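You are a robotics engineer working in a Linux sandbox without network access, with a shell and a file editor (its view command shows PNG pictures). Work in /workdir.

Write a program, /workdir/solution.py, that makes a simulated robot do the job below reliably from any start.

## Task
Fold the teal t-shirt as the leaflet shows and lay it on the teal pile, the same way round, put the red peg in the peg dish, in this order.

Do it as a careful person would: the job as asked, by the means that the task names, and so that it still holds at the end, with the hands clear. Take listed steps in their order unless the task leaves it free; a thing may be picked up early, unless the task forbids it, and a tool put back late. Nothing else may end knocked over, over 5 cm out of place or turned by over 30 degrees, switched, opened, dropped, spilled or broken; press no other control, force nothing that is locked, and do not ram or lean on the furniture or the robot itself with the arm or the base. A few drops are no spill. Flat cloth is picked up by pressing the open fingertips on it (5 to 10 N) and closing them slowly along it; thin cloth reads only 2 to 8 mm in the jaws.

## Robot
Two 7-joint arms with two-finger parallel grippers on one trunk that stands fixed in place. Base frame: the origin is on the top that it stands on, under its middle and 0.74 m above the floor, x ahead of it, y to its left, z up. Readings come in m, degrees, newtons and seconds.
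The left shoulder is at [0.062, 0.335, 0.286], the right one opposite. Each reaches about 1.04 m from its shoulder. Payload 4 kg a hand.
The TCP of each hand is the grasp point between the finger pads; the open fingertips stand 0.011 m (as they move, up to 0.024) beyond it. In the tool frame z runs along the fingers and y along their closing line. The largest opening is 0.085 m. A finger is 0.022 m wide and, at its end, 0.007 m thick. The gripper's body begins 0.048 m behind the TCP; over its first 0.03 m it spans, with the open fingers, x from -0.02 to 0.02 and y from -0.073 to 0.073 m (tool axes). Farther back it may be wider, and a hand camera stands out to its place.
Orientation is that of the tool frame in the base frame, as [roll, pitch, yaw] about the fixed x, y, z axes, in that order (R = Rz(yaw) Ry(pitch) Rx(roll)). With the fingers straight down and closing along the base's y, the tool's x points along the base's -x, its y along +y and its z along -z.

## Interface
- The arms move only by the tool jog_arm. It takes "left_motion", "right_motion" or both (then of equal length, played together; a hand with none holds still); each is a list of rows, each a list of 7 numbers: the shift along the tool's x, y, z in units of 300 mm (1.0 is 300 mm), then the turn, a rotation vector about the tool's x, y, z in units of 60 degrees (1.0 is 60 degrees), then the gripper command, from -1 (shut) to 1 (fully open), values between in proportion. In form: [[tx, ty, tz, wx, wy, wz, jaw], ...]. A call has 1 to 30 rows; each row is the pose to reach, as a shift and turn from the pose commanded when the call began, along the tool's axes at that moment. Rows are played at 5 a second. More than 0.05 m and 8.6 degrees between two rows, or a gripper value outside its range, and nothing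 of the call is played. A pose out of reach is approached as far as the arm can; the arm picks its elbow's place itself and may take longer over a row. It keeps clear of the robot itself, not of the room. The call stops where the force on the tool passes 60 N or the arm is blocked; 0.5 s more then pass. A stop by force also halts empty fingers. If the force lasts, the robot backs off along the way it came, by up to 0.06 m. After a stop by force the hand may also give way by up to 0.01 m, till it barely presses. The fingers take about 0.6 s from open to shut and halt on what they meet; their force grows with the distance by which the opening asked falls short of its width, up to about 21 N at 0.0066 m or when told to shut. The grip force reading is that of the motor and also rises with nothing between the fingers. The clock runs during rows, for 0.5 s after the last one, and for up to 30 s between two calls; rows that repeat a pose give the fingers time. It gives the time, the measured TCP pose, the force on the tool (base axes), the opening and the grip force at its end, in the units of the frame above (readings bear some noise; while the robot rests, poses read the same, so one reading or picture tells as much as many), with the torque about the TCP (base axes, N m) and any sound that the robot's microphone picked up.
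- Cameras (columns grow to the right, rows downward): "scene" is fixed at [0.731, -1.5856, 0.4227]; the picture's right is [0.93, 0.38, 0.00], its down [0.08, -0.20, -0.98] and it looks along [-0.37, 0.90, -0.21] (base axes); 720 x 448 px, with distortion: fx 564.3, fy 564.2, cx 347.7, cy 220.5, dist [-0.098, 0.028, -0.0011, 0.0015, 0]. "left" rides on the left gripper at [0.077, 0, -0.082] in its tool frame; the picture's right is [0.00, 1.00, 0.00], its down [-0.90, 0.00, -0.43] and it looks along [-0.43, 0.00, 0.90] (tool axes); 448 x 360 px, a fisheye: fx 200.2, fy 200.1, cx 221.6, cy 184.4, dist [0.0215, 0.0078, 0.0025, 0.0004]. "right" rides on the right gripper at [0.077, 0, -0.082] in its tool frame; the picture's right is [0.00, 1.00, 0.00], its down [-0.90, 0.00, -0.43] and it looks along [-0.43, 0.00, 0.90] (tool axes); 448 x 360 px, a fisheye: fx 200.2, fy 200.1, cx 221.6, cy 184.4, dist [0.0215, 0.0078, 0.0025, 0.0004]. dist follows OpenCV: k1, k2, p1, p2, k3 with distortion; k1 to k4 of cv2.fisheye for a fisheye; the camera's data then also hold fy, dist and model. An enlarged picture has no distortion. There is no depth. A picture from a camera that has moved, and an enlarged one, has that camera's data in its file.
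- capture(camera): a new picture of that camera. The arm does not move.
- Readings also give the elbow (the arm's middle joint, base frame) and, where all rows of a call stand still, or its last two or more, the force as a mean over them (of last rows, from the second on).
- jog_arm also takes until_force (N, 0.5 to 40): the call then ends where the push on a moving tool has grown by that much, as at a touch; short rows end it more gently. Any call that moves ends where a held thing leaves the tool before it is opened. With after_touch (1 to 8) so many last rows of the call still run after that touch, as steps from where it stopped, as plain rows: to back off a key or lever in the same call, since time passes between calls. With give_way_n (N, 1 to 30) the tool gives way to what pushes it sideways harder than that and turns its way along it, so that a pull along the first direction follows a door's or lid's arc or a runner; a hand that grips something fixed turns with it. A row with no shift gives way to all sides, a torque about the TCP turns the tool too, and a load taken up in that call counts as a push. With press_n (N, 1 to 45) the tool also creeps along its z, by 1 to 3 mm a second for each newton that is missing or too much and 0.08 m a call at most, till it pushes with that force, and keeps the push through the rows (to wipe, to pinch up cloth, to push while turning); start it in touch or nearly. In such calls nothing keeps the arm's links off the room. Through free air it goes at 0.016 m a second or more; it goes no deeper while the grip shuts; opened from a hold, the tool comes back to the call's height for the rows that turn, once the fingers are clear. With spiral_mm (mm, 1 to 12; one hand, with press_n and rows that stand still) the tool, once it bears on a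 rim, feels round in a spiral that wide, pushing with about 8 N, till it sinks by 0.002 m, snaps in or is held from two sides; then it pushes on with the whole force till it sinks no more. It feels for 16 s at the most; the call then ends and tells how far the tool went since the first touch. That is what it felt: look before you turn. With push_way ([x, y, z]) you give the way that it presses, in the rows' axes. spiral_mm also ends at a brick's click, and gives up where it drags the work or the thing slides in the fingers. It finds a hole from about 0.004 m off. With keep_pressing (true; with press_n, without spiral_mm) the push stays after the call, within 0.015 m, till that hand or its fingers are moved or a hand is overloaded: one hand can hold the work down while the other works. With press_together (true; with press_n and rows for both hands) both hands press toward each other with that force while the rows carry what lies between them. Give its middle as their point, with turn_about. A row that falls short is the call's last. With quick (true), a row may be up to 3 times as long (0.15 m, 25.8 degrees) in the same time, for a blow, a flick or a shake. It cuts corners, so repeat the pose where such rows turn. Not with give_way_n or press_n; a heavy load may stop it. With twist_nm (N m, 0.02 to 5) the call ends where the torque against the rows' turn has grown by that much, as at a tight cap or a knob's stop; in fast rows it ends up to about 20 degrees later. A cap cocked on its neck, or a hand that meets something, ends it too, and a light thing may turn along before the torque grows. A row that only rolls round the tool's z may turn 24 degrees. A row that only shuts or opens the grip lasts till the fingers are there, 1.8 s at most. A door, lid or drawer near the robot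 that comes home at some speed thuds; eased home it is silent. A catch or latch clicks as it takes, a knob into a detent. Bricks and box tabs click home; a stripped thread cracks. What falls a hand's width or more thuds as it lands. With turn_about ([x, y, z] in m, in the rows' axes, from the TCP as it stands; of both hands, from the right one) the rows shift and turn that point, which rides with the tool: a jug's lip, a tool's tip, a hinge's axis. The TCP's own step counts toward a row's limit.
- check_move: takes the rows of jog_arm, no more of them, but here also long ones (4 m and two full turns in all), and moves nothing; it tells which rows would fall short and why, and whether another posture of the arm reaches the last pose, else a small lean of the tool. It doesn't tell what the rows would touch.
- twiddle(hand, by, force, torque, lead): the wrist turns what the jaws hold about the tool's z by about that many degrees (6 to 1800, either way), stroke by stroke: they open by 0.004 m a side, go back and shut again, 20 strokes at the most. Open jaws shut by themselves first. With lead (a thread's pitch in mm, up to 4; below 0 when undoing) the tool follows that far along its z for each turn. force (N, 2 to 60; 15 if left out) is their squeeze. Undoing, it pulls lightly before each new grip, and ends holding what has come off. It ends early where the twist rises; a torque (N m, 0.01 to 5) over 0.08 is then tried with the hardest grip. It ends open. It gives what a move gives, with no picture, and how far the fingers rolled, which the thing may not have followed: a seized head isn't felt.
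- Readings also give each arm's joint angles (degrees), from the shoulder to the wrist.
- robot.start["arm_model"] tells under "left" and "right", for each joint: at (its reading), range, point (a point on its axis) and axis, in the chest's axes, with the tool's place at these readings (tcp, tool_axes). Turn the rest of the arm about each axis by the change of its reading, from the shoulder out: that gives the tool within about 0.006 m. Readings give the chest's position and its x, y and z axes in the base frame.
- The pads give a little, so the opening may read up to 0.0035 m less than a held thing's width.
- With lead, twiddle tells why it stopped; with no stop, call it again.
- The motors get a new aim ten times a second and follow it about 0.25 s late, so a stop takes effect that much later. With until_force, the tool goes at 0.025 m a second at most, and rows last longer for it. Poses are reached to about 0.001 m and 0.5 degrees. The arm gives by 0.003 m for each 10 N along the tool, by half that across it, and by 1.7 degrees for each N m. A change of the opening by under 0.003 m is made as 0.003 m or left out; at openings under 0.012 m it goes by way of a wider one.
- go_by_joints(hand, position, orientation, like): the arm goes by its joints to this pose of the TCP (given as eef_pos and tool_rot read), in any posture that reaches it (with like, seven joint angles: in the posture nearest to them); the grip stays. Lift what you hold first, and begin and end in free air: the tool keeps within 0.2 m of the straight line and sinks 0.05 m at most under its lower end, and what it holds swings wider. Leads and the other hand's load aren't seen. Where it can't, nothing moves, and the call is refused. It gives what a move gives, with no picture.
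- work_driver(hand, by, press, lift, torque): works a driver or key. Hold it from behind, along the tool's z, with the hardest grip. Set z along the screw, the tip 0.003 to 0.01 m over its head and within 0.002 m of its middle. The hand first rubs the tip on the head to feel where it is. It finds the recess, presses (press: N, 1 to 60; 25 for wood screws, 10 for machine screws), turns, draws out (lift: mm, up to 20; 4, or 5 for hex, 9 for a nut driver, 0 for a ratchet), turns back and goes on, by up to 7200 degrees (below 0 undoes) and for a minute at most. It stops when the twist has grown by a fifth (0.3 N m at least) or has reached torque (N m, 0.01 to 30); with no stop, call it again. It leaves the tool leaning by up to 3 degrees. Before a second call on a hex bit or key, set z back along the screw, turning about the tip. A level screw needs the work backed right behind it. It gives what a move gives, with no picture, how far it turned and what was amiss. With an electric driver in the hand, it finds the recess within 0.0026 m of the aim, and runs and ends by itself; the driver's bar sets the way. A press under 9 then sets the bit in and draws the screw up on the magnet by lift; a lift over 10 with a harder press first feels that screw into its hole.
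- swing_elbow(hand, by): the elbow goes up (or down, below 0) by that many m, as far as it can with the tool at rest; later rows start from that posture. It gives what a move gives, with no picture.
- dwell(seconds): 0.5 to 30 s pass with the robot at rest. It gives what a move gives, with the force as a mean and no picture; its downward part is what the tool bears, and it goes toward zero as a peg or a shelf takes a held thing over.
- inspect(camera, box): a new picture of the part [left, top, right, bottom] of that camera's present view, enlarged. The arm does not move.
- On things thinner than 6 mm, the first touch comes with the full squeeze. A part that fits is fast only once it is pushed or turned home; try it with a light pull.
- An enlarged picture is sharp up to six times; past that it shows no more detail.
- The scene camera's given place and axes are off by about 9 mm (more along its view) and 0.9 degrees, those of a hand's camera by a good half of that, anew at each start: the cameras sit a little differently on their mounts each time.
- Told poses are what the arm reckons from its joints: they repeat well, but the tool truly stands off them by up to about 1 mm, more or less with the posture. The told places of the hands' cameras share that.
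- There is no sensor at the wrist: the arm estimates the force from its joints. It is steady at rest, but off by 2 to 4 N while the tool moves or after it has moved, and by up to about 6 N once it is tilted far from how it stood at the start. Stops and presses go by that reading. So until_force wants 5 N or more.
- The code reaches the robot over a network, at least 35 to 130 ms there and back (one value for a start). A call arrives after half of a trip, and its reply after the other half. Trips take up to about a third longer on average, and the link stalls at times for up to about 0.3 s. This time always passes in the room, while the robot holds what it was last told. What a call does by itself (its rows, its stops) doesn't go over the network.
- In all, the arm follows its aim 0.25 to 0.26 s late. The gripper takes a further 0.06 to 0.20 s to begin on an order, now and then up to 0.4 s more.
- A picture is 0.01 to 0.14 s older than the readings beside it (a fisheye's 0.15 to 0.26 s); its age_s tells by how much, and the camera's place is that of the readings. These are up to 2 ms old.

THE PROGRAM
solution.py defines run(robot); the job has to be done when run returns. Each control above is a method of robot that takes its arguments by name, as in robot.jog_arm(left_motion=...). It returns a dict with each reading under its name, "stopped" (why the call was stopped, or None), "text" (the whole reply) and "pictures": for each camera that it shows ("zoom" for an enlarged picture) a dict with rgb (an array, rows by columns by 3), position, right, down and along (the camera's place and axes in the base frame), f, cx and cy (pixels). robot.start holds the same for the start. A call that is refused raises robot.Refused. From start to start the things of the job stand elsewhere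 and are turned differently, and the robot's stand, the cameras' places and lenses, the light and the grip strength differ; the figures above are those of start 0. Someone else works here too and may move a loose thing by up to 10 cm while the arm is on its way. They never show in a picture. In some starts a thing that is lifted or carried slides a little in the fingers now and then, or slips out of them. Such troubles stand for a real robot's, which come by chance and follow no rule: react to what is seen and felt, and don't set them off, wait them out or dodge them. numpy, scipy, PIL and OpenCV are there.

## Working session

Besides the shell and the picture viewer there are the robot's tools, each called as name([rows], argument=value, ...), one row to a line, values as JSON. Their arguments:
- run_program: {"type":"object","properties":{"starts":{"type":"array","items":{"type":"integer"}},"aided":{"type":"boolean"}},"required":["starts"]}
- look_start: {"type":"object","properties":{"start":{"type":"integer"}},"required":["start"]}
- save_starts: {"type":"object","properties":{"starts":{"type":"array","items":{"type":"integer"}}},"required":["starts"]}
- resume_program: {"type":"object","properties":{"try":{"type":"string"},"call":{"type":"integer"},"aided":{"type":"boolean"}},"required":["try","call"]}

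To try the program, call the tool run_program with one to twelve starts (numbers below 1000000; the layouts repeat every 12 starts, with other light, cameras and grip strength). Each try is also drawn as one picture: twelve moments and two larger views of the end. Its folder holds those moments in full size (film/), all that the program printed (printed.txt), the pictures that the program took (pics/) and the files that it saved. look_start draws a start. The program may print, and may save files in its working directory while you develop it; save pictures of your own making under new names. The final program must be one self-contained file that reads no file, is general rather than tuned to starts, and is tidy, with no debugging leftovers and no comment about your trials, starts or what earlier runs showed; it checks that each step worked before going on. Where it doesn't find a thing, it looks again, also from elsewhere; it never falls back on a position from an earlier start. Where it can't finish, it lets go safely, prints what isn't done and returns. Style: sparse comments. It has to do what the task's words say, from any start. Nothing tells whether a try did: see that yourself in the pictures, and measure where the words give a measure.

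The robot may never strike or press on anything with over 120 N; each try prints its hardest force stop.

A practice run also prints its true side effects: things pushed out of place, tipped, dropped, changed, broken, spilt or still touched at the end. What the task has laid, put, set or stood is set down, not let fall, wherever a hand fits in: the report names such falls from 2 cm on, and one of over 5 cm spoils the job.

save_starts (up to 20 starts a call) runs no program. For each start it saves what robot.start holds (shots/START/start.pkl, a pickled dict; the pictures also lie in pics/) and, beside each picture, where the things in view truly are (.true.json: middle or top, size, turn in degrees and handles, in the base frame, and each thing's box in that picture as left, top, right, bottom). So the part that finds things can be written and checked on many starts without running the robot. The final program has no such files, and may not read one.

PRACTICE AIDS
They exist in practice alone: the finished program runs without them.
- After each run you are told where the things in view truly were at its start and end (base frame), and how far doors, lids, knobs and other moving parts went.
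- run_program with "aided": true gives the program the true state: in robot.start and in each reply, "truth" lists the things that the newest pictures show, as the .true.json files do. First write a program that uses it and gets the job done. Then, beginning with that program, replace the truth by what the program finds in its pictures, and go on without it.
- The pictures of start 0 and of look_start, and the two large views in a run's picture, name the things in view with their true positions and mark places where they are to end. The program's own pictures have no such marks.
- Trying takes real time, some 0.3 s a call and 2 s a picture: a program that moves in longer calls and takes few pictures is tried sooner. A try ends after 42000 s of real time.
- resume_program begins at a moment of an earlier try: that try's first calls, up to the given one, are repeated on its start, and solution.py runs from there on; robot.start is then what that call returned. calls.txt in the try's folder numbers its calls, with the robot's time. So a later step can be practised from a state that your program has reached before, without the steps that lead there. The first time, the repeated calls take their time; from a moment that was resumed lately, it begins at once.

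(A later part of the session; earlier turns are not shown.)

```bash
cd /workdir; cat solution.py | head -420
```

```text
"""Fold the t-shirt, lay it on the pile, then put the peg in its dish.

The shirt stays print up: each of the leaflet's three creases is pinched with both
hands, lifted, and laid down again so that the part beyond it trails underneath.
"""
from collections import namedtuple
from contextlib import suppress
from itertools import product

import cv2
import numpy as np
from scipy import ndimage
from scipy.optimize import least_squares
from scipy.spatial.transform import Rotation as Rot

X, Y, Z = np.eye(3)
HANDS = ("left", "right")
OPEN = 0.085
CAMERA_IN_TOOL = np.array([0.077, 0, -0.082])
RIGHT_SHOULDER = np.array([0.062, -0.335, 0.286])
WRIST_BEHIND_TCP = 0.31
WRIST_REACH = (0.26, 0.715)
ELBOW_OUT = dict(position=[0.5, -0.25, 0.2], orientation=[180, 0, 0], like=[-31, 46, -74, 94, 46, 76, -51])
LEFT_PARK = np.array([0.36, 0.48, 0.28])
OUTLOOKS = [[((0.42, 0.14), 0.42), ((0.4, -0.08), 0.34), ((0.39, -0.29), 0.45)],
            [((0.4, -0.4), 0.45), ((0.3, -0.18), 0.45), ((0.44, 0.02), 0.42), ((0.32, 0.2), 0.42)]]

# Balls (centre, radius) round the hand, in tool axes, and round the robot's own mast and pedestals.
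HAND_BALLS = [((0, s * 0.024, 0), 0.013) for s in (1, -1)] + [((0, s * 0.038, -0.06), 0.024) for s in (1, -1)] + [
    ((0, 0, -0.11), 0.04), ((0, 0, -0.17), 0.047), ((0.075, 0, -0.095), 0.025), ((0.06, 0, -0.2), 0.04)]
STAND_BALLS = [((0, 0, 0.025), 0.052), ((0, 0, 0.07), 0.042), ((-0.02, 0, 0.16), 0.022), ((-0.04, 0, 0.23), 0.022)] + [
    ((x, y, 0.1), 0.015) for x in (0, 0.022, 0.044, 0.066) for y in (-0.015, 0.015)] + [
    ((0.062, y, z), 0.058) for y in (-0.335, 0.335) for z in (0.04, 0.11, 0.18, 0.25)]

# A plan's cell and extent, and the heights at which the things' outlines lie.
CELL = 0.001
TABLE = ((-0.05, -0.62), (0.66, 0.37))
CLOTH = 0.003
STRIP_LEVEL = 0.009
PEG_LEVEL = 0.012
RIM_LEVEL = 0.033

# Sides are numbered +1 (the robot's left) and -1; creases are measured from the shirt's centre line.
SIDES = {"left": 1, "right": -1}
CREASES = {1: 0.082, -1: 0.084}
SIDE_TILTS = {1: {"left": 25, "right": 25}, -1: {"left": 0, "right": 40}}
SIDE_PINCH = 0.05
SIDE_PRESS = 9
SECOND_PULL = 0.012
MIDDLE_PINCH = 0.058
MIDDLE_PRESS = 10
MIDDLE_SPREAD = 0.042
MIDDLE_LEAN = {"left": 14, "right": 28}
TOE_IN = 6
TRAIL = 0.055
PAT_HEIGHT = 0.01
PAT_INSET = 0.042

Pose = namedtuple("Pose", "place turn opening", defaults=(None, None))
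Shape = namedtuple("Shape", "neck along length width")
Peg = namedtuple("Peg", "middle along length")


class Unfinished(Exception):
    pass


def unit(v):
    return v / np.linalg.norm(v)


def heading(v):
    return np.degrees(np.arctan2(v[1], v[0]))


def leftward(v):
    return np.cross(Z, v)


def downward(facing):
    """Fingers straight down, the hand's camera on the side of the direction given."""
    return Rot.from_euler("xz", [180, heading(facing)], degrees=True)


def leaning(turn, toward, degrees):
    """The same turn with the fingertips swung toward a level direction."""
    return Rot.from_rotvec(np.cross(toward, Z) * degrees, degrees=True) * turn


def finger_length(opening):
    """How far the fingertips stand beyond the TCP."""
    return np.sqrt(0.057 ** 2 - (opening / 2 - 0.006) ** 2) - 0.033


def tips_at(point, turn, opening=0.0):
    return Pose(point - turn.apply(Z) * finger_length(opening), turn, opening)


def lowest_corner(turn, opening=0.0):
    """How far a leaning hand's lowest fingertip corner lies under the point between its tips."""
    return 0.011 * abs(turn.apply(X)[2]) + (opening / 2 + 0.006) * abs(turn.apply(Y)[2])


def across_strip(hand, along, tilt=0.0, toe=0.0):
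    """Jaws closing along the strip, the hand leaning out to its own side and tilted ahead."""
    outward = SIDES[hand] * leftward(along)
    return leaning(leaning(downward(outward), -outward, MIDDLE_LEAN[hand] + toe), -along, tilt)


def at_middle(hand, point, along, tilt=0.0, opening=0.0, toe=0.0):
    return tips_at(point + SIDES[hand] * leftward(along) * MIDDLE_SPREAD, across_strip(hand, along, tilt, toe), opening)


def trailing(height):
    """How far ahead of their last place the hands are at a height, so that the cloth trails and does not buckle."""
    return 0.028 - height - TRAIL * min(1, (height - 0.028) / 0.06)


def wrist_distance(pose):
    return np.linalg.norm(pose.place - pose.turn.apply(Z) * WRIST_BEHIND_TCP - RIGHT_SHOULDER)


def clearance(pose, balls):
    own = pose.place + pose.turn.apply([c for c, _ in HAND_BALLS])
    gaps = np.linalg.norm(own[:, None] - np.array([c for c, _ in balls]), axis=-1)
    return (gaps - np.add.outer([r for _, r in HAND_BALLS], [r for _, r in balls])).min()


def project(cam, points):
    rel = np.asarray(points, float) - cam["position"]
    x, y, z = rel @ cam["right"], rel @ cam["down"], rel @ cam["along"]
    r = np.maximum(np.hypot(x, y), 1e-9)
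    angle = np.arctan2(r, z)
    scale = angle * np.polyval([*cam["dist"][::-1], 1], angle * angle) / r
    return np.stack([cam["cx"] + cam["f"] * x * scale, cam["cy"] + cam["fy"] * y * scale], -1)


def remount(cam, error):
    """The camera's data with a shift and a turn of its mount, both in its own axes."""
    axes = np.array([cam["right"], cam["down"], cam["along"]], float)
    right, down, along = Rot.from_rotvec(error[3:]).as_matrix().T @ axes
    return {**cam, "position": cam["position"] + error[:3] @ axes, "right": right, "down": down, "along": along}


def ridden(cam, now, then):
    """The camera's data as they would be with its hand at another pose."""
    spin = then.turn * now.turn.inv()
    return {**cam, "position": then.place + spin.apply(cam["position"] - now.place),
            **{axis: spin.apply(cam[axis]) for axis in ("right", "down", "along")}}


def calibrate(sights):
    """Mount error and true places of marks from sights (camera, mark's name, its apparent place)."""
    names = sorted({name for _, name, _ in sights})
    first = np.array([np.mean([seen for _, n, seen in sights if n == name], 0) for name in names])

    def places(x):
        return dict(zip(names, first + x[6:].reshape(-1, 3)))

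    def misfit(x):
        marks = places(x)
        pixels = [project(remount(cam, x[:6]), marks[name]) - project(cam, seen) for cam, name, seen in sights]
        level = [(marks[name][2] - CLOTH) / 0.0005 for name in names if name != "pile"]
        return np.r_[np.ravel(pixels) / 0.3, x[:6] / [0.004, 0.004, 0.008, 0.008, 0.008, 0.008], level]

    fit = least_squares(misfit, np.zeros(6 + first.size), loss="soft_l1", f_scale=2.0, x_scale=0.005, max_nfev=40)
    return fit.x[:6], places(fit.x)


class Garment:
    """A garment's outline and the middle of its print, as points on the table's plane."""

    def __init__(self, rim, middle, area, motif):
        self.rim, self.middle, self.area, self.motif = rim, middle, area, motif

    def local(self, origin, along):
        rel = self.rim - origin
        return rel @ along, rel @ leftward(along)

    def side(self, origin, along, sign, span):
        """Slope and offset of the left (+1) or right (-1) edge over a span along the garment."""
        a, b = self.local(origin, along)
        keep = (a > span[0]) & (a < span[1]) & (sign * b > 0)
        if keep.sum() < 10:
            raise Unfinished("a garment's side edge is not to be seen")
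        return np.polyfit(a[keep], b[keep], 1)

    def ends(self, origin, along):
        a, b = self.local(origin, along)
        central = abs(b) < 0.03
        return np.median(a[central & (a < a.mean())]), np.median(a[central & (a > a.mean())])

    def shape(self, along, span):
        """The shape squared to the side edges over a share of the length, from a rough direction."""
        origin = self.middle
        for _ in range(3):
            near, far = self.ends(origin, along)
            part = near + np.array(span) * (far - near)
            left, right = (self.side(origin, along, sign, part) for sign in (1, -1))
            slope, offset = (left + right) / 2
            origin = origin + leftward(along) * offset
            along = unit(along + leftward(along) * slope)
        near, far = self.ends(origin, along)
        return Shape(origin + along * near, along, far - near, np.polyval(left - right, part.mean()))

    def shape_by_print(self, along):
        """The same, but with its centre line through the print, however the sides are folded."""
        shape = self.shape(along, (0.5, 0.93))
        near, far = self.ends(self.motif, shape.along)
        return shape._replace(neck=self.motif + shape.along * near, length=far - near)

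    def reach(self, shape, sign):
        return (sign * self.local(shape.neck, shape.along)[1]).max()


class Plan:
    """A picture redrawn as seen from straight above, true to scale at one height."""

    def __init__(self, cam, height, area=TABLE):
        x, y = np.meshgrid(*(np.arange(a, b, CELL) for a, b in zip(area[0][:2], area[1][:2])), indexing="ij")
        self.points = np.stack([x, y, np.zeros_like(x)], -1)
        pixels = project(cam, self.points + height * Z).astype(np.float32)
        rgb = cv2.remap(np.ascontiguousarray(cam["rgb"]), pixels[..., 0], pixels[..., 1], cv2.INTER_LINEAR)
        r, g, b = np.moveaxis(cv2.GaussianBlur(rgb.astype(np.float32), (0, 0), 1.0), -1, 0)
        self.teal = (np.minimum(g, b) - r) / (g + r + 20)
        self.red = (r - g) / (r + g + 20) > 0.19
        self.crimson = r + b - 2 * g

    def blobs(self, mask, least):
        labels, count = ndimage.label(ndimage.binary_opening(mask, iterations=2))
        areas = np.bincount(labels.ravel()) * CELL ** 2
        return [labels == i for i in range(1, count + 1) if areas[i] > least]

    def rim(self, mask):
        lines = cv2.findContours(mask.astype(np.uint8), cv2.RETR_EXTERNAL, cv2.CHAIN_APPROX_NONE)[0]
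        columns, rows = max(lines, key=len)[:, 0].T
        return self.points[rows, columns]

    def garments(self):
        """The teal garments that show their print."""
        found = []
        for mask in self.blobs(self.teal > 0.045, 0.02):
            whole = ndimage.binary_fill_holes(mask)
            depth = ndimage.distance_transform_edt(whole & ~mask) * CELL
            if depth.max() > 0.008:
                cores = ndimage.label(depth > depth.max() / 2)[0]
                motif = self.points[cores == cores.flat[depth.argmax()]].mean(0)
                found.append(Garment(self.rim(whole), self.points[whole].mean(0), whole.sum() * CELL ** 2, motif))
        return found

    def garment_near(self, point):
        near = [g for g in self.garments() if np.linalg.norm((g.middle - point)[:2]) < 0.16]
        return min(near, key=lambda g: np.linalg.norm(g.middle - point), default=None)

    def has_moved(self, garment):
        """Whether cloth now shows in a band round the garment's known outline."""
        outside = np.ones(self.teal.shape, np.uint8)
        cv2.fillPoly(outside, [np.round((garment.rim - self.points[0, 0]) / CELL).astype(np.int32)[:, 1::-1]], 0)
        gap = ndimage.distance_transform_edt(outside) * CELL
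        return ((gap > 0.015) & (gap < 0.04) & (self.teal > 0.1)).sum() * CELL ** 2 > 0.0012

    def red_rims(self):
        """Outlines of the red things that lie wholly inside the plan."""
        blobs = self.blobs(ndimage.binary_closing(self.red, iterations=2), 0.0005)
        return [self.rim(mask) for mask in blobs if mask[4:-4, 4:-4].sum() == mask.sum()]

    def peg(self, dish):
        """The peg, if it lies outside the dish."""
        for rim in self.red_rims():
            middle, size, _ = cv2.minAreaRect(rim[:, :2].astype(np.float32))
            if 0.06 < max(size) < 0.1 and min(size) < 0.04 and np.linalg.norm(middle - dish[:2]) > 0.068:
                along = np.linalg.svd(rim - rim.mean(0), full_matrices=False)[2][0]
                ends = (rim - rim.mean(0)) @ along
                return Peg(rim.mean(0) + along * (ends.min() + ends.max()) / 2, along, np.ptp(ends))
        return None

    def dish(self):
        for rim in self.red_rims():
            hull = cv2.convexHull(rim[:, :2].astype(np.float32))
            middle, radius = cv2.minEnclosingCircle(hull)
            if 0.05 < radius < 0.075 and cv2.contourArea(hull) > 0.75 * np.pi * radius ** 2:
                return np.array([*middle, 0.0])
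        return None

    def has_peg_in(self, dish):
        ridge = ndimage.white_tophat(self.crimson, size=round(0.025 / CELL)) > 25
        return (ridge & (np.linalg.norm(self.points - dish, axis=-1) < 0.042)).sum() * CELL ** 2 > 0.0004

    def red_reach(self, origin, along):
        """How far red goes on from a point, in a narrow lane."""
        rel = self.points[ndimage.binary_opening(self.red)] - origin
        return (rel @ along)[abs(rel @ leftward(along)) < 0.018].max(initial=0)


class Arms:
    def __init__(self, robot):
        self.robot, self.state = robot, robot.start
        self.opening = {hand: OPEN for hand in HANDS}

    def pose(self, hand):
        turn = Rot.from_euler("xyz", self.state[hand + "_tool_rot"], degrees=True)
        return Pose(np.array(self.state[hand + "_eef_pos"], float), turn, self.opening[hand])

    def holding(self):
        return {hand for hand in HANDS if self.opening[hand] == 0 and self.state[hand + "_width"] > 0.0016}

    def rows(self, hand, path):
        now = self.pose(hand)
        back = now.turn.inv()
        return [[*back.apply(p.place - now.place) / 0.3, *(back * p.turn).as_rotvec(degrees=True) / 60,
                 np.clip(2 * p.opening / OPEN - 1, -1, 1)] for p in path]

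    def play(self, paths, **options):
        """Plays one pose a row for each hand, and goes on if a hand loses its hold. True if it ended at a touch."""
        while any(paths.values()):
            held, done = self.holding(), 30
            self.state = self.robot.jog_arm(**{hand + "_motion": np.array(self.rows(hand, path[:done])).tolist()
                                               for hand, path in paths.items()}, **options)
            stopped = self.state["stopped"]
            if stopped:
                done = int(np.argmin(sum(np.linalg.norm([p.place - self.pose(hand).place for p in path[:done]], axis=1)
                                         for hand, path in paths.items())))
            self.opening.update({hand: path[:max(done, 1)][-1].opening for hand, path in paths.items()})
            if stopped and "until_force" in options:
                return True
            if stopped and not held - self.holding():
                raise Unfinished(stopped)
            paths = {hand: path[done:] for hand, path in paths.items()}
        return False

    def move(self, left=None, right=None, step=0.047, rest=0, **options):
        """Takes the hands through their waypoints together; a waypoint's missing parts are kept."""
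        ways = {hand: way if isinstance(way, list) else [way] for hand, way in zip(HANDS, (left, right)) if way}
        paths = {hand: [self.pose(hand)] for hand in ways}
        for goals in zip(*ways.values()):
            legs = {}
            for hand, goal in zip(ways, goals):
                start = paths[hand][-1]
                goal = Pose(*(old if new is None else new for old, new in zip(start, goal)))
                turn = (start.turn.inv() * goal.turn).as_rotvec()
                legs[hand] = start, goal.place - start.place, turn, goal.opening - start.opening
            rows = 1 + int(max(max(np.linalg.norm(shift) / step, np.linalg.norm(turn) / 0.14)
                               for _, shift, turn, _ in legs.values()))
            for hand, (start, shift, turn, widen) in legs.items():
                paths[hand] += [Pose(start.place + shift * t, start.turn * Rot.from_rotvec(turn * t), start.opening + widen * t)
                                for t in np.arange(1, rows + 1) / rows]
        return self.play({hand: path[1:] + path[-1:] * rest for hand, path in paths.items()}, **options)

    def both(self, pose_at, waypoints, **options):
        self.move(**{hand: [pose_at(hand, *waypoint) for waypoint in waypoints] for hand in HANDS}, **options)

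    def gather(self, grips, opening, force, thickness):
        """Presses the open fingertips on the cloth and shuts them slowly, one finger staying put."""
        heights = thickness + np.array([0.04, 0.008, -0.002])
        self.move(**{hand: [tips_at(point + Z * (height + lowest_corner(turn)), turn, opening) for height in heights]
                     for hand, (point, turn, _) in grips.items()})
        rows = round(opening / 0.005)
        paths = {hand: [] for hand in grips}
        for (hand, (point, turn, way)), share in product(grips.items(), np.minimum(np.arange(1, rows + 3) / rows, 1)):
            gap = opening * (1 - share)
            pose = tips_at(point + way * opening / 2 * share, turn, gap)
            pose.place[2] = self.pose(hand).place[2] - 0.85 * (finger_length(gap) - finger_length(opening)) * turn.apply(Z)[2]
            paths[hand].append(pose)
        self.play(paths, press_n=force)

    def pinch(self, grips, opening, force, thickness):
        """grips: hand -> (point on the cloth, turn, way to the finger that stays put). True if all hold cloth."""
        for extra in (0, 3):
            self.gather(grips, opening, force + extra, thickness)
            grips = {hand: grip for hand, grip in grips.items() if hand not in self.holding()}
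            if not grips:
                return True
        self.let_go()
        return False

    def let_go(self):
        """Sets down whatever is held, opens the hands and lifts them clear."""
        high = [hand for hand in self.holding() if self.pose(hand).place[2] > 0.045]
        if high:
            self.move(**{hand: Pose(self.pose(hand).place * (X + Y) + 0.028 * Z) for hand in high}, step=0.02, until_force=8)
        self.move(**{hand: Pose(None, None, max(self.opening[hand], 0.04)) for hand in HANDS}, rest=2)
        self.move(**{hand: Pose(np.maximum(self.pose(hand).place, [-1, -1, 0.2])) for hand in HANDS})


class Job:
    def __init__(self, robot):
        self.robot, self.arms = robot, Arms(robot)
        self.mount = np.zeros(6)
        self.pile = self.pile_level = self.stack = None

    def picture(self):
        reply = self.robot.capture(camera="right")
        return remount(reply["pictures"]["right"], self.mount)

    def look(self, over, height, facing=X):
        """A picture by the right hand's camera from straight above a point."""
        turn = leaning(downward(facing), facing, 10)
        place = np.array([over[0], over[1], height]) - turn.apply(CAMERA_IN_TOOL)
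        self.arms.move(right=Pose(place, turn), rest=2)
        return self.picture()

    def search(self, over, height, read):
        """Looks from above a point, and from round about it, till read(picture) finds the thing."""
        for shift in (0 * Z, 0.05 * Z - 0.08 * Y, 0.05 * X + 0.04 * Y, 0.06 * Z + 0.08 * X - 0.16 * Y):
            found = read(self.look(over + shift, height + shift[2]))
            if found is not None:
                return found
        return None

    def find(self, what, over, height, read):
        found = self.search(over, height, read)
        if found is None:
            raise Unfinished(f"could not find {what}")
        return found

    def find_garment(self, what, shape, level):
        middle = shape.neck + shape.along * shape.length / 2
        return self.find(what, middle + 0.02 * X, 0.42, lambda cam: Plan(cam, level).garment_near(middle))

    def survey(self):
```

```bash
cd /workdir; sed -n 420,700p solution.py
```

```text
    def survey(self):
        """Finds shirt and pile and, from several views of them, how the right camera sits on its mount."""
        self.arms.move(left=[Pose(np.array([0.42, 0.25, 0.3]), downward(-Y)), Pose(LEFT_PARK, downward(X))],
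                       right=[Pose(np.array([0.45, -0.33, 0.33])), Pose(np.array([0.43, -0.28, 0.36]))])
        views = [self.look((0.36, -0.28), 0.45, -X)]
        self.arms.state = self.robot.go_by_joints(hand="right", **ELBOW_OUT)
        for outlooks in OUTLOOKS:
            views += [self.look(over, height) for over, height in outlooks]
            sights, shapes = self.sights(views)
            if len(shapes) == 2:
                self.mount, marks = calibrate(sights)
                self.pile, self.pile_level = shapes["pile"], marks["pile"][2]
                return shapes["shirt"]
        raise Unfinished("could not find a spread shirt and a pile, both print up")

    @staticmethod
    def sights(views):
        """The marks that the views show, and rough shapes of the shirt and the pile."""
        sights, shapes = [], {}
        for cam in views:
            for garment in Plan(cam, CLOTH).garments():
                name = "shirt" if garment.area > 0.09 else "pile"
                marks = {name: garment.motif}
                if np.linalg.norm((garment.middle - cam["position"])[:2]) < 0.12:
                    if name == "shirt":
                        shapes[name] = shape = garment.shape(unit(garment.middle - garment.motif), (0.5, 0.93))
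                        marks.update(neck=shape.neck, hem=shape.neck + shape.along * shape.length)
                    else:
                        shapes[name] = garment.shape(unit(garment.motif - garment.middle), (0.25, 0.8))
                sights += [(cam, mark, place + CLOTH * Z) for mark, place in marks.items()]
        return sights, shapes

    def fold_shirt(self):
        """Looks at the shirt before each fold and makes the one that is due."""
        shape, level = self.survey(), CLOTH
        length = shape.length
        for _ in range(8):
            shirt = self.find_garment("the shirt", shape, level)
            shape = shirt.shape_by_print(shape.along)
            reaches = {sign: shirt.reach(shape, sign) for sign in CREASES}
            if abs(shape.length - length) > 0.06:
                raise Unfinished("the shirt no longer lies stretched out")
            unfolded = [sign for sign in CREASES if reaches[sign] > CREASES[sign] + 0.028]
            if unfolded:
                laid = self.fold_side(shirt, level, shape, unfolded[0], reaches, len(unfolded) == 1)
                if laid:
                    shape, level = laid, STRIP_LEVEL
            elif self.fold_onto_pile(shirt, shirt.shape(shape.along, (0.25, 0.75))):
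                return
        raise Unfinished("the folds did not take")

    def fold_side(self, shirt, level, start, sign, reaches, last):
        """Lifts a side's crease and lays it down with side and sleeve underneath. Returns the shirt's new place."""
        arms, crease, tilts = self.arms, CREASES[sign], SIDE_TILTS[sign]
        if last:
            goal = start._replace(neck=start.neck + sign * leftward(start.along) * SECOND_PULL)
            folded = -sign * np.polyval(shirt.side(start.neck, start.along, -sign, (0.05, 0.4)), 0.2)
            swing = folded + crease - SIDE_PINCH / 2
        else:
            pile = self.pile
            pile_side = min((pile.neck + pile.along * a - leftward(pile.along) * pile.width / 2)[1] for a in (0, pile.length))
            goal = start._replace(neck=np.array([0.152, min(-0.095, pile_side - 0.085) - crease, 0]), along=X)
            swing = reaches[sign] - crease + 0.01
        hang = max(reaches[sign] - crease - SIDE_PINCH / 2, 0.1)
        stations = {"left": 0.055, "right": start.length - 0.05}
        outward, outward_then = sign * leftward(start.along), sign * leftward(goal.along)
        points = {hand: start.neck + start.along * a + outward * crease for hand, a in stations.items()}
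        laid = {hand: goal.neck + goal.along * (a - 0.002 * SIDES[hand]) + outward_then * (crease - SIDE_PINCH / 2)
                for hand, a in stations.items()}

        def rising(hand, share):
            arc = share * np.pi / 2
            ridge = points[hand] - outward * SIDE_PINCH / 2
            point = ridge + (laid[hand] - outward_then * swing - ridge) * ((1 - np.cos(arc) + share) / 2 if last else share)
            turn = leaning(downward(start.along + (goal.along - start.along) * share), -outward_then, tilts[hand] * share / 2)
            return tips_at(point + Z * (0.004 + (hang + 0.012) * (np.sin(arc) + share) / 2), turn)

        def laying(hand, out, height, tilt=1.0, opening=0.0):
            turn = leaning(downward(goal.along), -outward_then, tilts[hand] * tilt)
            return tips_at(laid[hand] + outward_then * out + Z * height, turn, opening)

        arms.move(left=[Pose(np.array([0.3, 0.05, 0.2]), downward(X), SIDE_PINCH), Pose(points["left"] + [0.04, 0.05, 0.14])],
                  right=[Pose(points["right"] + [-0.03, 0, 0.2], downward(X), SIDE_PINCH), Pose(points["right"] + 0.14 * Z)],
                  rest=1)
        grips = {hand: (point, downward(start.along), -outward) for hand, point in points.items()}
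        ready = not Plan(self.picture(), level).has_moved(shirt) and arms.pinch(grips, SIDE_PINCH, SIDE_PRESS, CLOTH)
        if ready:
            arms.both(rising, [(0.1,), (0.25,), (0.4,), (0.55,), (0.7,), (0.85,), (1,)], step=0.04)
            arms.both(laying, [(0.02 - swing, hang - 0.003, 0.7), (0.045 - swing, hang - 0.022, 0.9), (-0.56 * swing, 0.068),
                               (-0.42 * swing, 0.048), (-0.28 * swing, 0.032), (-0.14 * swing, 0.021), (0, 0.016)], step=0.03)
            arms.both(laying, [(0.002, 0.018, 1, 0.012), (0.004, 0.019, 1, 0.022), (0.008, 0.02, 1, 0.024),
                               (0.025, 0.022, 0.8, 0.024), (0.045, 0.024, 0.6, 0.024), (0.055, 0.05, 0.4, 0.024),
                               (0.04, 0.11, 0.1, 0.024)])
        arms.move(left=[Pose(np.array([0.28, 0.0, 0.2]), downward(X), OPEN), Pose(np.array([0.33, 0.15, 0.25]))],
                  right=[Pose(laid["right"] + [-0.03, 0, 0.2], downward(X), OPEN), Pose(laid["right"] + [-0.1, 0, 0.26])])
        return goal if ready else None

    def fold_onto_pile(self, shirt, strip):
        """Lifts the strip by its middle and drapes both halves on the pile, the collar's on top."""
        arms = self.arms
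        arms.move(left=Pose(LEFT_PARK))
        pile = self.find_garment("the pile", self.pile, self.pile_level)
        self.pile = pile.shape(self.pile.along, (0.25, 0.8))
        middle, left = strip.neck + strip.along * (strip.length / 2 - 0.004), leftward(strip.along)
        apart = {hand: Pose(middle + sign * left * 0.13 + 0.15 * Z, across_strip(hand, strip.along), MIDDLE_PINCH)
                 for hand, sign in SIDES.items()}
        arms.move(right=Pose(middle - 0.13 * Y + 0.28 * Z, downward(X - Y)))
        arms.move(left=[Pose(np.array([0.38, 0.2, 0.24]), downward(X + Y)), apart["left"]],
                  right=[Pose(middle - 0.13 * Y + 0.22 * Z), apart["right"]], rest=1)
        grips = {hand: (middle + sign * left * MIDDLE_SPREAD, apart[hand].turn, -strip.along) for hand, sign in SIDES.items()}
        ready = not Plan(self.picture(), STRIP_LEVEL).has_moved(shirt) and arms.pinch(grips, MIDDLE_PINCH, MIDDLE_PRESS, 0.008)
        if ready:
            hang = strip.length / 2 - MIDDLE_PINCH / 2 + 0.004
            middle = middle - strip.along * MIDDLE_PINCH / 2
            arms.both(lambda hand, height: at_middle(hand, middle + Z * height, strip.along, toe=TOE_IN * min(1, height / 0.15)),
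                      [(0.02,), (0.06,), (0.15,), (hang + self.pile_level + 0.024,)], step=0.035)
            self.check_hold()
            self.carry(hang, (pile.motif - self.pile.neck) @ self.pile.along)
            self.drape(hang)
            self.pat_corners()
            middle = self.fold_edge()
        arms.move(left=[Pose(middle + [0, 0.15, 0.2], downward(X + Y), OPEN), Pose(LEFT_PARK, downward(X))],
                  right=[Pose(middle + [-0.08, -0.11, 0.2], downward(X - Y), OPEN),
                         Pose(middle + [-0.1, -0.08, 0.27], downward(X))])
        return ready

    def check_hold(self):
        if not self.arms.holding():
            raise Unfinished("the shirt slipped out of both hands")

    def fold_edge(self):
        """Where the hands are to let the shirt's middle crease go."""
        pile = self.pile
        return pile.neck + pile.along * (pile.length + 0.004 - MIDDLE_PINCH / 2) + Z * (self.pile_level + 0.008)

    def over_pile(self, hand, ahead, height, share=1.0, opening=0.0):
        """A hand's pose relative to the fold's place, tilted by a share of what the right arm can reach."""
        edge, along = self.fold_edge(), self.pile.along
        farthest = edge + 0.03 * Z + 0.015 * along
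        tilt = next((t for t in range(30, 0, -2) if wrist_distance(at_middle("right", farthest, along, t)) < WRIST_REACH[1]), 0)
        return at_middle(hand, edge + along * ahead + Z * height, along, tilt * share, opening, TOE_IN * min(1, height / 0.1))

    def carry(self, hang, neck_to_print):
        """Brings the hanging shirt to the pile's collar end, and follows the pile if it has been moved."""
        for back in (0, 0, 0.05, 0.05):
            self.arms.both(self.over_pile, [(trailing(hang - 0.02) - 0.035 - back, hang + 0.016, 0.3)], step=0.035)
            pile = self.pile
            motif = pile.neck + pile.along * neck_to_print
            for seen in Plan(self.picture(), self.pile_level, (motif - 0.2, motif + 0.2)).garments():
                shift = np.linalg.norm(seen.motif - motif)
                if shift < 0.012:
                    return
                if shift < 0.13:
                    slope = np.mean([seen.side(seen.motif, pile.along, sign, (-0.05, 0.04))[0] for sign in (1, -1)])
                    along = unit(pile.along + leftward(pile.along) * slope)
                    self.pile = pile._replace(neck=seen.motif - along * neck_to_print, along=along)
        raise Unfinished("lost sight of the pile")

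    def drape(self, hang):
        """Draws the hanging shirt onto the pile and lets it go."""
        arms, first = self.arms, trailing(hang - 0.02)
        arms.both(self.over_pile, [(first - 0.035, hang + 0.016, 0.3), (first - 0.02, hang - 0.012, 0.5),
                                   (first, hang - 0.02, 0.7), (trailing(0.12), 0.12, 0.9), (trailing(0.088), 0.088)], step=0.025)
        arms.both(self.over_pile, [(trailing(height), height) for height in (0.06, 0.04, 0.028)], step=0.025)
        self.check_hold()
        arms.both(self.over_pile, [(0.002, 0.03, 1, 0.025), (0.004, 0.031, 1, 0.038), (0.008, 0.032, 1, 0.04),
                                   (0.02, 0.045, 0.8, 0.04), (0.02, 0.075, 0.5, 0.04)])

    def pat_corners(self):
        arms, pile = self.arms, self.pile

        def patting(hand, station, height):
            turn = across_strip(hand, pile.along)
            point = pile.neck + pile.along * station + SIDES[hand] * leftward(pile.along) * (pile.width / 2 - 0.023)
            return tips_at(point + Z * (self.pile_level + 0.008 + height + lowest_corner(turn)), turn, 0.04)

        for station in (pile.length - PAT_INSET, PAT_INSET):
            arms.both(patting, [(station, height) for height in (0.07, 0.04, PAT_HEIGHT)], step=0.03, rest=2)
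            arms.both(patting, [(station, 0.085)], step=0.03)

    def overhang(self):
        """How far the shirt now stands out over the pile's outline."""
        pile = self.pile
        self.stack = self.find_garment("the shirt on the pile", pile, self.pile_level + 0.024)
        a, b = self.stack.local(pile.neck, pile.along)
        neck = self.stack.ends(pile.neck, pile.along)[0]
        return max(abs(b).max() - pile.width / 2, a.max() - pile.length, -neck)

    def obstacles(self):
        return STAND_BALLS + [(point + Z * (self.pile_level + 0.028), 0.02) for point in self.stack.rim[::20]]

    def peg_grip(self, peg, dish):
        """The grip across the peg that keeps the hand best clear of its surroundings."""
        rim = [(dish + [0.055 * np.cos(a), 0.055 * np.sin(a), 0.028], 0.01) for a in np.arange(0, 2 * np.pi, 0.3)]
        balls, options = self.obstacles() + rim, []
        for facing, shift, pitch, roll in product((peg.along, -peg.along), (0, -0.012, 0.012),
                                                  (0, -6, 6, -14, 14, -22, 22), (0, -10, 10)):
            turn = leaning(leaning(downward(facing), facing, pitch), leftward(facing), roll)
            point = peg.middle + facing * shift + Z * (0.002 + lowest_corner(turn, 0.03))
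            pose = tips_at(point, turn, 0.02)._replace(opening=0.044)
            if facing[0] > -0.45 and WRIST_REACH[0] < wrist_distance(pose) < WRIST_REACH[1]:
                awkward = 0.0002 * abs(pitch) + 0.0005 * abs(roll) + 0.2 * abs(shift) - 0.001 * facing[0]
                options.append((min(clearance(pose, balls), 0.02) - awkward, pose))
        score, pose = max(options, key=lambda option: option[0], default=(-1, None))
        if score < -0.015:
            raise Unfinished("the hand does not fit where the peg lies")
        return pose

    def pick_peg(self, peg, dish):
        """Returns the grip, or None if the peg has moved or is not in the hand."""
        arms, grip = self.arms, self.peg_grip(peg, dish)
        hover = grip.place - grip.turn.apply(Z) * 0.09
        arms.move(right=[Pose(hover * (X + Y) + 0.2 * Z, grip.turn), Pose(hover, None, 0.06)], rest=2)
        seen = Plan(self.picture(), PEG_LEVEL, (peg.middle - 0.1, peg.middle + 0.1)).peg(dish)
        if seen and np.linalg.norm(seen.middle - peg.middle) < 0.012 and abs(seen.along @ peg.along) > 0.97:
            arms.move(right=Pose((hover + grip.place) / 2, None, grip.opening))
            if not arms.move(right=grip, step=0.01, until_force=12):
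                arms.move(right=grip._replace(opening=0.0), rest=1)
        arms.move(right=[Pose(hover), Pose(hover + 0.06 * Z)], step=0.03)
        return grip if arms.holding() else None

    def place_peg(self, grip, peg, dish):
        arms = self.arms
        beside = np.array([max(dish[0], 0.19), dish[1] - 0.16, 0])
        dish = self.find("the dish", beside, 0.32, lambda cam: Plan(cam, RIM_LEVEL).dish())
        if not arms.holding():
            return
        ahead = peg.along * np.sign(peg.along @ grip.turn.apply(X))
        in_hand = Plan(ridden(self.picture(), arms.pose("right"), grip), 0.003, (peg.middle - 0.075, peg.middle + 0.075))
        slide = np.clip(in_hand.red_reach(peg.middle, ahead) - peg.length / 2, -0.025, 0.025)
        options = []
        for yaw in range(-90, 91, 15):
            spin = Rot.from_euler("z", yaw - heading(ahead), degrees=True)
            pose = Pose(dish + spin.apply(grip.place - peg.middle - ahead * slide) + 0.005 * Z, spin * grip.turn)
            options.append((min(clearance(pose, self.obstacles()), 0.03) - 0.00005 * abs(yaw), pose))
        rest = max(options, key=lambda option: option[0])[1]
        arms.move(right=[Pose(rest.place + 0.15 * Z, rest.turn), Pose(rest.place + 0.045 * Z)], step=0.035)
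        touched = arms.move(right=Pose(rest.place - 0.008 * Z), step=0.005, until_force=6)
        if touched and arms.holding() and arms.pose("right").place[2] > rest.place[2] + 0.015:
            arms.move(right=Pose(rest.place + 0.15 * Z), step=0.03)
            return
        arms.move(right=Pose(None, None, 0.04), rest=1)
        arms.move(right=Pose(rest.place + 0.15 * Z), step=0.03)

    def stow_peg(self):
        arms, around = self.arms, np.array([0.24, 0.07, 0])
        for _ in range(6):
            dish = self.find("the dish", around, 0.38, lambda cam: Plan(cam, RIM_LEVEL).dish())
            peg = self.search(around, 0.38, lambda cam: Plan(cam, PEG_LEVEL).peg(dish))
            if peg:
                grip = self.pick_peg(peg, dish)
                for _ in range(3):
                    if arms.holding():
                        self.place_peg(grip, peg, dish)
                if arms.holding():
                    raise Unfinished("the peg does not go down into the dish")
                arms.move(right=Pose(None, None, OPEN))
            cam = self.look((max(dish[0], 0.15), min(dish[1], 0.18)), 0.3)
            dish = Plan(cam, RIM_LEVEL).dish()
            if dish is not None and Plan(cam, 0.02, (dish - 0.07, dish + 0.07)).has_peg_in(dish):
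                return
            if not peg:
                raise Unfinished("could not find the peg")
        raise Unfinished("could not get the peg into the dish")


def run(robot):
    job = Job(robot)
    undone = "folding the t-shirt onto the pile and putting the peg in the dish"
    try:
        job.fold_shirt()
        overhang = job.overhang()
        if overhang > 0.025:
            print(f"Not done neatly: the t-shirt stands out {overhang * 1000:.0f} mm over the pile.")
        undone = "putting the peg in the dish"
        job.stow_peg()
    except (Unfinished, robot.Refused) as trouble:
        print(f"Not done: {undone} ({trouble}).")
        with suppress(Unfinished, robot.Refused):
            job.arms.let_go()
```

run_program(starts=[48,49,50,51,52,53,54,55,56,57,58,59])

```text
start 48: the program ran to its end; ended at 133 s after 73 calls; force stops 0; side effects: none; picture: runs/017_start48/film.png
truly, at the start (base frame, m): teal t-shirt middle [0.366, -0.292, 0.002], its own corners (two of the hem, then the upper outer ends) [[0.581, -0.48, 0.002], [0.612, -0.149, -0.001], [0.275, -0.031, 0.003], [0.228, -0.533, 0.003]], the middle of its top edge [0.164, -0.273, 0.002], 100% lying open; red peg middle [0.178, 0.017, 0.008], turned 166.0 degrees; peg dish middle [0.071, 0.179, 0.018], turned 102.0 degrees; washing basket middle [0.39, -0.71, 0.03], turned 90.0 degrees; folded teal t-shirt middle [0.396, 0.166, 0.031], turned 101.0 degrees; folded teal t-shirt middle [0.385, 0.153, 0.01], turned 99.0 degrees
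truly, at the end (base frame, m): teal t-shirt middle [0.404, 0.17, 0.054], its own corners (two of the hem, then the upper outer ends) [[0.306, 0.124, 0.05], [0.297, 0.172, 0.054], [0.361, 0.126, 0.052], [0.357, 0.202, 0.055]], the middle of its top edge [0.298, 0.148, 0.057], 28% lying open; red peg middle [0.071, 0.179, 0.013], turned -179.0 degrees; peg dish middle [0.071, 0.179, 0.018], turned 102.0 degrees; folded teal t-shirt middle [0.396, 0.166, 0.031], turned 101.0 degrees; folded teal t-shirt middle [0.385, 0.153, 0.01], turned 99.0 degrees

start 49: the program ran to its end; ended at 145 s after 73 calls; force stops 0; side effects: none; picture: runs/017_start49/film.png
truly, at the start (base frame, m): teal t-shirt middle [0.36, -0.309, 0.002], its own corners (two of the hem, then the upper outer ends) [[0.593, -0.473, 0.002], [0.59, -0.14, 0.002], [0.243, -0.058, 0.003], [0.248, -0.563, 0.003]], the middle of its top edge [0.157, -0.311, 0.002], 100% lying open; red peg middle [0.248, 0.06, 0.008], turned 9.0 degrees; peg dish middle [0.181, 0.198, 0.018], turned -110.0 degrees; folded teal t-shirt middle [0.459, 0.154, 0.031], turned 90.0 degrees; folded teal t-shirt middle [0.449, 0.151, 0.01], turned 87.0 degrees
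truly, at the end (base frame, m): teal t-shirt middle [0.467, 0.154, 0.055], its own corners (two of the hem, then the upper outer ends) [[0.365, 0.137, 0.052], [0.361, 0.175, 0.053], [0.421, 0.149, 0.055], [0.442, 0.215, 0.056]], the middle of its top edge [0.355, 0.149, 0.051], 27% lying open; red peg middle [0.178, 0.199, 0.013], turned -1.0 degrees; peg dish middle [0.181, 0.198, 0.018], turned -110.0 degrees; folded teal t-shirt middle [0.459, 0.154, 0.031], turned 90.0 degrees; folded teal t-shirt middle [0.449, 0.151, 0.01], turned 87.0 degrees

start 50: the program ran to its end; ended at 138 s after 73 calls; force stops 0; side effects: none; picture: runs/017_start50/film.png
truly, at the start (base frame, m): teal t-shirt middle [0.35, -0.302, 0.002], its own corners (two of the hem, then the upper outer ends) [[0.584, -0.465, 0.002], [0.578, -0.132, 0.002], [0.231, -0.052, 0.003], [0.239, -0.556, 0.003]], the middle of its top edge [0.147, -0.306, 0.002], 100% lying open; red peg middle [0.135, -0.026, 0.008], turned -19.0 degrees; peg dish middle [0.163, 0.155, 0.018], turned 121.0 degrees; washing basket middle [0.39, -0.71, 0.03], turned 90.0 degrees; folded teal t-shirt middle [0.42, 0.159, 0.031], turned 116.0 degrees; folded teal t-shirt middle [0.413, 0.154, 0.01], turned 113.0 degrees
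truly, at the end (base frame, m): teal t-shirt middle [0.428, 0.167, 0.054], its own corners (two of the hem, then the upper outer ends) [[0.351, 0.095, 0.047], [0.323, 0.149, 0.054], [0.388, 0.122, 0.057], [0.373, 0.19, 0.059]], the middle of its top edge [0.331, 0.118, 0.049], 28% lying open; red peg middle [0.164, 0.152, 0.013], turned -1.0 degrees; peg dish middle [0.163, 0.155, 0.018], turned 121.0 degrees; folded teal t-shirt middle [0.42, 0.159, 0.031], turned 116.0 degrees; folded teal t-shirt middle [0.413, 0.154, 0.01], turned 113.0 degrees

start 51: the program ran to its end; ended at 141 s after 73 calls; force stops 0; side effects: none; picture: runs/017_start51/film.png
truly, at the start (base frame, m): teal t-shirt middle [0.358, -0.275, 0.002], its own corners (two of the hem, then the upper outer ends) [[0.583, -0.45, 0.002], [0.595, -0.117, 0.002], [0.253, -0.019, 0.002], [0.234, -0.523, 0.003]], the middle of its top edge [0.155, -0.267, 0.002], 100% lying open; red peg middle [0.165, 0.018, 0.008], turned 167.0 degrees; peg dish middle [0.098, 0.151, 0.018], turned 89.0 degrees; washing basket middle [0.39, -0.71, 0.03], turned 90.0 degrees; folded teal t-shirt middle [0.429, 0.189, 0.031], turned 95.0 degrees; folded teal t-shirt middle [0.417, 0.182, 0.01], turned 92.0 degrees
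truly, at the end (base frame, m): teal t-shirt middle [0.439, 0.19, 0.055], its own corners (two of the hem, then the upper outer ends) [[0.337, 0.157, 0.046], [0.331, 0.202, 0.051], [0.394, 0.193, 0.054], [0.403, 0.247, 0.056]], the middle of its top edge [0.331, 0.173, 0.047], 26% lying open; red peg middle [0.097, 0.149, 0.013], turned -180.0 degrees; peg dish middle [0.098, 0.151, 0.018], turned 89.0 degrees; folded teal t-shirt middle [0.429, 0.189, 0.031], turned 95.0 degrees; folded teal t-shirt middle [0.417, 0.182, 0.01], turned 92.0 degrees

start 52: the program ran to its end; ended at 142 s after 73 calls; force stops 0; side effects: none; picture: runs/017_start52/film.png
truly, at the start (base frame, m): teal t-shirt middle [0.345, -0.292, 0.002], its own corners (two of the hem, then the upper outer ends) [[0.574, -0.461, 0.002], [0.578, -0.128, 0.002], [0.233, -0.038, 0.003], [0.227, -0.543, 0.003]], the middle of its top edge [0.142, -0.289, 0.002], 100% lying open; red peg middle [0.086, -0.051, 0.008], turned -90.0 degrees; peg dish middle [0.068, 0.19, 0.018], turned 79.0 degrees; washing basket middle [0.39, -0.71, 0.03], turned 90.0 degrees; folded teal t-shirt middle [0.387, 0.129, 0.031], turned 68.0 degrees; folded teal t-shirt middle [0.378, 0.125, 0.01], turned 66.0 degrees
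truly, at the end (base frame, m): teal t-shirt middle [0.393, 0.124, 0.055], its own corners (two of the hem, then the upper outer ends) [[0.305, 0.147, 0.058], [0.299, 0.172, 0.052], [0.353, 0.138, 0.053], [0.353, 0.178, 0.056]], the middle of its top edge [0.291, 0.161, 0.051], 26% lying open; red peg middle [0.066, 0.193, 0.013], turned -15.0 degrees; peg dish middle [0.068, 0.19, 0.018], turned 79.0 degrees; folded teal t-shirt middle [0.387, 0.129, 0.031], turned 68.0 degrees; folded teal t-shirt middle [0.378, 0.125, 0.01], turned 66.0 degrees

start 53: the program ran to its end; ended at 135 s after 73 calls; force stops 0; side effects: none; picture: runs/017_start53/film.png
truly, at the start (base frame, m): teal t-shirt middle [0.352, -0.29, 0.002], its own corners (two of the hem, then the upper outer ends) [[0.571, -0.472, 0.002], [0.594, -0.139, 0.002], [0.255, -0.03, 0.003], [0.22, -0.534, 0.003]], the middle of its top edge [0.149, -0.276, 0.002], 100% lying open; red peg middle [0.313, 0.0, 0.008], turned -156.0 degrees; peg dish middle [0.103, 0.147, 0.018], turned 175.0 degrees; folded teal t-shirt middle [0.413, 0.186, 0.031], turned 90.0 degrees; folded teal t-shirt middle [0.403, 0.183, 0.01], turned 88.0 degrees; washing basket middle [0.39, -0.71, 0.03], turned 90.0 degrees
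truly, at the end (base frame, m): teal t-shirt middle [0.422, 0.187, 0.054], its own corners (two of the hem, then the upper outer ends) [[0.315, 0.159, 0.049], [0.344, 0.209, 0.058], [0.382, 0.181, 0.047], [0.392, 0.247, 0.059]], the middle of its top edge [0.31, 0.178, 0.046], 26% lying open; red peg middle [0.101, 0.151, 0.013], turned -179.0 degrees; peg dish middle [0.103, 0.147, 0.018], turned 175.0 degrees; folded teal t-shirt middle [0.413, 0.186, 0.031], turned 90.0 degrees; folded teal t-shirt middle [0.403, 0.183, 0.01], turned 88.0 degrees

start 54: the program ran to its end; ended at 141 s after 73 calls; force stops 0; side effects: none; picture: runs/017_start54/film.png
truly, at the start (base frame, m): teal t-shirt middle [0.35, -0.308, 0.002], its own corners (two of the hem, then the upper outer ends) [[0.585, -0.47, 0.002], [0.578, -0.137, 0.002], [0.23, -0.058, 0.003], [0.24, -0.563, 0.003]], the middle of its top edge [0.147, -0.312, 0.002], 100% lying open; red peg middle [0.225, 0.048, 0.008], turned 59.0 degrees; peg dish middle [0.199, 0.234, 0.018], turned -22.0 degrees; folded teal t-shirt middle [0.445, 0.158, 0.031], turned 93.0 degrees; folded teal t-shirt middle [0.433, 0.152, 0.01], turned 91.0 degrees
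truly, at the end (base frame, m): teal t-shirt middle [0.451, 0.161, 0.055], its own corners (two of the hem, then the upper outer ends) [[0.35, 0.117, 0.052], [0.346, 0.167, 0.054], [0.394, 0.12, 0.058], [0.419, 0.208, 0.056]], the middle of its top edge [0.341, 0.156, 0.053], 27% lying open; red peg middle [0.196, 0.236, 0.013], turned -1.0 degrees; peg dish middle [0.199, 0.234, 0.018], turned -22.0 degrees; folded teal t-shirt middle [0.445, 0.158, 0.031], turned 93.0 degrees; folded teal t-shirt middle [0.433, 0.152, 0.01], turned 91.0 degrees

start 55: the program ran to its end; ended at 193 s after 115 calls; force stops 0; side effects: none; picture: runs/017_start55/film.png
truly, at the start (base frame, m): teal t-shirt middle [0.345, -0.269, 0.002], its own corners (two of the hem, then the upper outer ends) [[0.574, -0.439, 0.002], [0.579, -0.106, 0.002], [0.234, -0.015, 0.003], [0.226, -0.519, 0.003]], the middle of its top edge [0.142, -0.266, 0.002], 100% lying open; red peg middle [0.047, 0.095, 0.008], turned 101.0 degrees; peg dish middle [0.22, 0.175, 0.018], turned 90.0 degrees; folded teal t-shirt middle [0.446, 0.162, 0.031], turned 98.0 degrees; folded teal t-shirt middle [0.435, 0.153, 0.01], turned 95.0 degrees
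truly, at the end (base frame, m): teal t-shirt middle [0.456, 0.163, 0.054], its own corners (two of the hem, then the upper outer ends) [[0.35, 0.108, 0.049], [0.345, 0.172, 0.053], [0.409, 0.144, 0.048], [0.407, 0.203, 0.058]], the middle of its top edge [0.351, 0.148, 0.052], 27% lying open; red peg middle [0.047, 0.095, 0.008], turned 101.0 degrees; peg dish middle [0.22, 0.175, 0.018], turned 90.0 degrees; folded teal t-shirt middle [0.446, 0.162, 0.031], turned 98.0 degrees; folded teal t-shirt middle [0.435, 0.153, 0.01], turned 95.0 degrees
Not done: putting the peg in the dish (could not get the peg into the dish).

start 56: the program ran to its end; ended at 141 s after 73 calls; force stops 0; side effects: none; picture: runs/017_start56/film.png
truly, at the start (base frame, m): teal t-shirt middle [0.344, -0.289, 0.002], its own corners (two of the hem, then the upper outer ends) [[0.576, -0.455, 0.002], [0.575, -0.122, 0.002], [0.229, -0.037, 0.003], [0.229, -0.542, 0.003]], the middle of its top edge [0.141, -0.289, 0.002], 100% lying open; red peg middle [0.152, 0.009, 0.008], turned -81.0 degrees; peg dish middle [0.055, 0.164, 0.018], turned 47.0 degrees; folded teal t-shirt middle [0.421, 0.088, 0.031], turned 76.0 degrees; folded teal t-shirt middle [0.412, 0.088, 0.01], turned 73.0 degrees; washing basket middle [0.39, -0.71, 0.03], turned 90.0 degrees; leaflet middle [0.042, -0.667, 0.133], turned 91.0 degrees
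truly, at the end (base frame, m): teal t-shirt middle [0.431, 0.084, 0.055], its own corners (two of the hem, then the upper outer ends) [[0.314, 0.054, 0.043], [0.348, 0.119, 0.051], [0.397, 0.083, 0.053], [0.397, 0.145, 0.058]], the middle of its top edge [0.324, 0.111, 0.043], 27% lying open; red peg middle [0.058, 0.16, 0.013], turned -1.0 degrees; peg dish middle [0.055, 0.164, 0.018], turned 47.0 degrees; folded teal t-shirt middle [0.421, 0.088, 0.031], turned 76.0 degrees; folded teal t-shirt middle [0.412, 0.088, 0.01], turned 73.0 degrees

start 57: the program ran to its end; ended at 137 s after 73 calls; force stops 0; side effects: none; picture: runs/017_start57/film.png
truly, at the start (base frame, m): teal t-shirt middle [0.344, -0.261, 0.002], its own corners (two of the hem, then the upper outer ends) [[0.571, -0.433, 0.002], [0.579, -0.1, 0.002], [0.235, -0.006, 0.003], [0.223, -0.51, 0.003]], the middle of its top edge [0.141, -0.256, 0.002], 100% lying open; red peg middle [0.307, -0.002, 0.008], turned 155.0 degrees; peg dish middle [0.086, 0.128, 0.018], turned -4.0 degrees; folded teal t-shirt middle [0.44, 0.178, 0.031], turned 84.0 degrees; folded teal t-shirt middle [0.43, 0.181, 0.01], turned 81.0 degrees; washing basket middle [0.39, -0.71, 0.03], turned 90.0 degrees
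truly, at the end (base frame, m): teal t-shirt middle [0.448, 0.176, 0.054], its own corners (two of the hem, then the upper outer ends) [[0.342, 0.162, 0.05], [0.342, 0.216, 0.054], [0.426, 0.178, 0.059], [0.422, 0.246, 0.056]], the middle of its top edge [0.339, 0.189, 0.044], 26% lying open; red peg middle [0.086, 0.13, 0.013], turned -179.0 degrees; peg dish middle [0.086, 0.128, 0.018], turned -4.0 degrees; folded teal t-shirt middle [0.44, 0.178, 0.031], turned 84.0 degrees; folded teal t-shirt middle [0.43, 0.181, 0.01], turned 81.0 degrees

start 58: the program ran to its end; ended at 140 s after 73 calls; force stops 0; side effects: none; picture: runs/017_start58/film.png
truly, at the start (base frame, m): teal t-shirt middle [0.35, -0.287, 0.002], its own corners (two of the hem, then the upper outer ends) [[0.58, -0.456, 0.002], [0.583, -0.123, 0.002], [0.237, -0.034, 0.003], [0.233, -0.538, 0.003]], the middle of its top edge [0.147, -0.285, 0.002], 100% lying open; red peg middle [0.097, -0.041, 0.008], turned 148.0 degrees; peg dish middle [0.17, 0.187, 0.018], turned -64.0 degrees; washing basket middle [0.39, -0.71, 0.03], turned 90.0 degrees; folded teal t-shirt middle [0.423, 0.194, 0.031], turned 77.0 degrees; folded teal t-shirt middle [0.414, 0.195, 0.01], turned 74.0 degrees
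truly, at the end (base frame, m): teal t-shirt middle [0.431, 0.195, 0.055], its own corners (two of the hem, then the upper outer ends) [[0.326, 0.196, 0.047], [0.337, 0.232, 0.048], [0.392, 0.203, 0.056], [0.417, 0.247, 0.056]], the middle of its top edge [0.323, 0.215, 0.047], 27% lying open; red peg middle [0.167, 0.185, 0.013], turned -164.0 degrees; peg dish middle [0.17, 0.187, 0.018], turned -64.0 degrees; folded teal t-shirt middle [0.423, 0.194, 0.031], turned 77.0 degrees; folded teal t-shirt middle [0.414, 0.195, 0.01], turned 74.0 degrees

start 59: the program ran to its end; ended at 134 s after 73 calls; force stops 0; side effects: none; picture: runs/017_start59/film.png
truly, at the start (base frame, m): teal t-shirt middle [0.363, -0.275, 0.002], its own corners (two of the hem, then the upper outer ends) [[0.588, -0.45, 0.002], [0.6, -0.117, 0.002], [0.258, -0.019, 0.003], [0.239, -0.523, 0.003]], the middle of its top edge [0.16, -0.267, 0.002], 100% lying open; red peg middle [0.109, -0.014, 0.008], turned 178.0 degrees; peg dish middle [0.166, 0.169, 0.018], turned 99.0 degrees; folded teal t-shirt middle [0.433, 0.152, 0.031], turned 107.0 degrees; folded teal t-shirt middle [0.423, 0.14, 0.01], turned 104.0 degrees; washing basket middle [0.39, -0.71, 0.03], turned 90.0 degrees
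truly, at the end (base frame, m): teal t-shirt middle [0.443, 0.154, 0.055], its own corners (two of the hem, then the upper outer ends) [[0.353, 0.103, 0.046], [0.34, 0.142, 0.049], [0.401, 0.146, 0.053], [0.39, 0.196, 0.055]], the middle of its top edge [0.339, 0.12, 0.043], 27% lying open; red peg middle [0.166, 0.167, 0.013], turned 150.0 degrees; peg dish middle [0.166, 0.169, 0.018], turned 99.0 degrees; folded teal t-shirt middle [0.433, 0.152, 0.031], turned 107.0 degrees; folded teal t-shirt middle [0.423, 0.14, 0.01], turned 104.0 degrees
```

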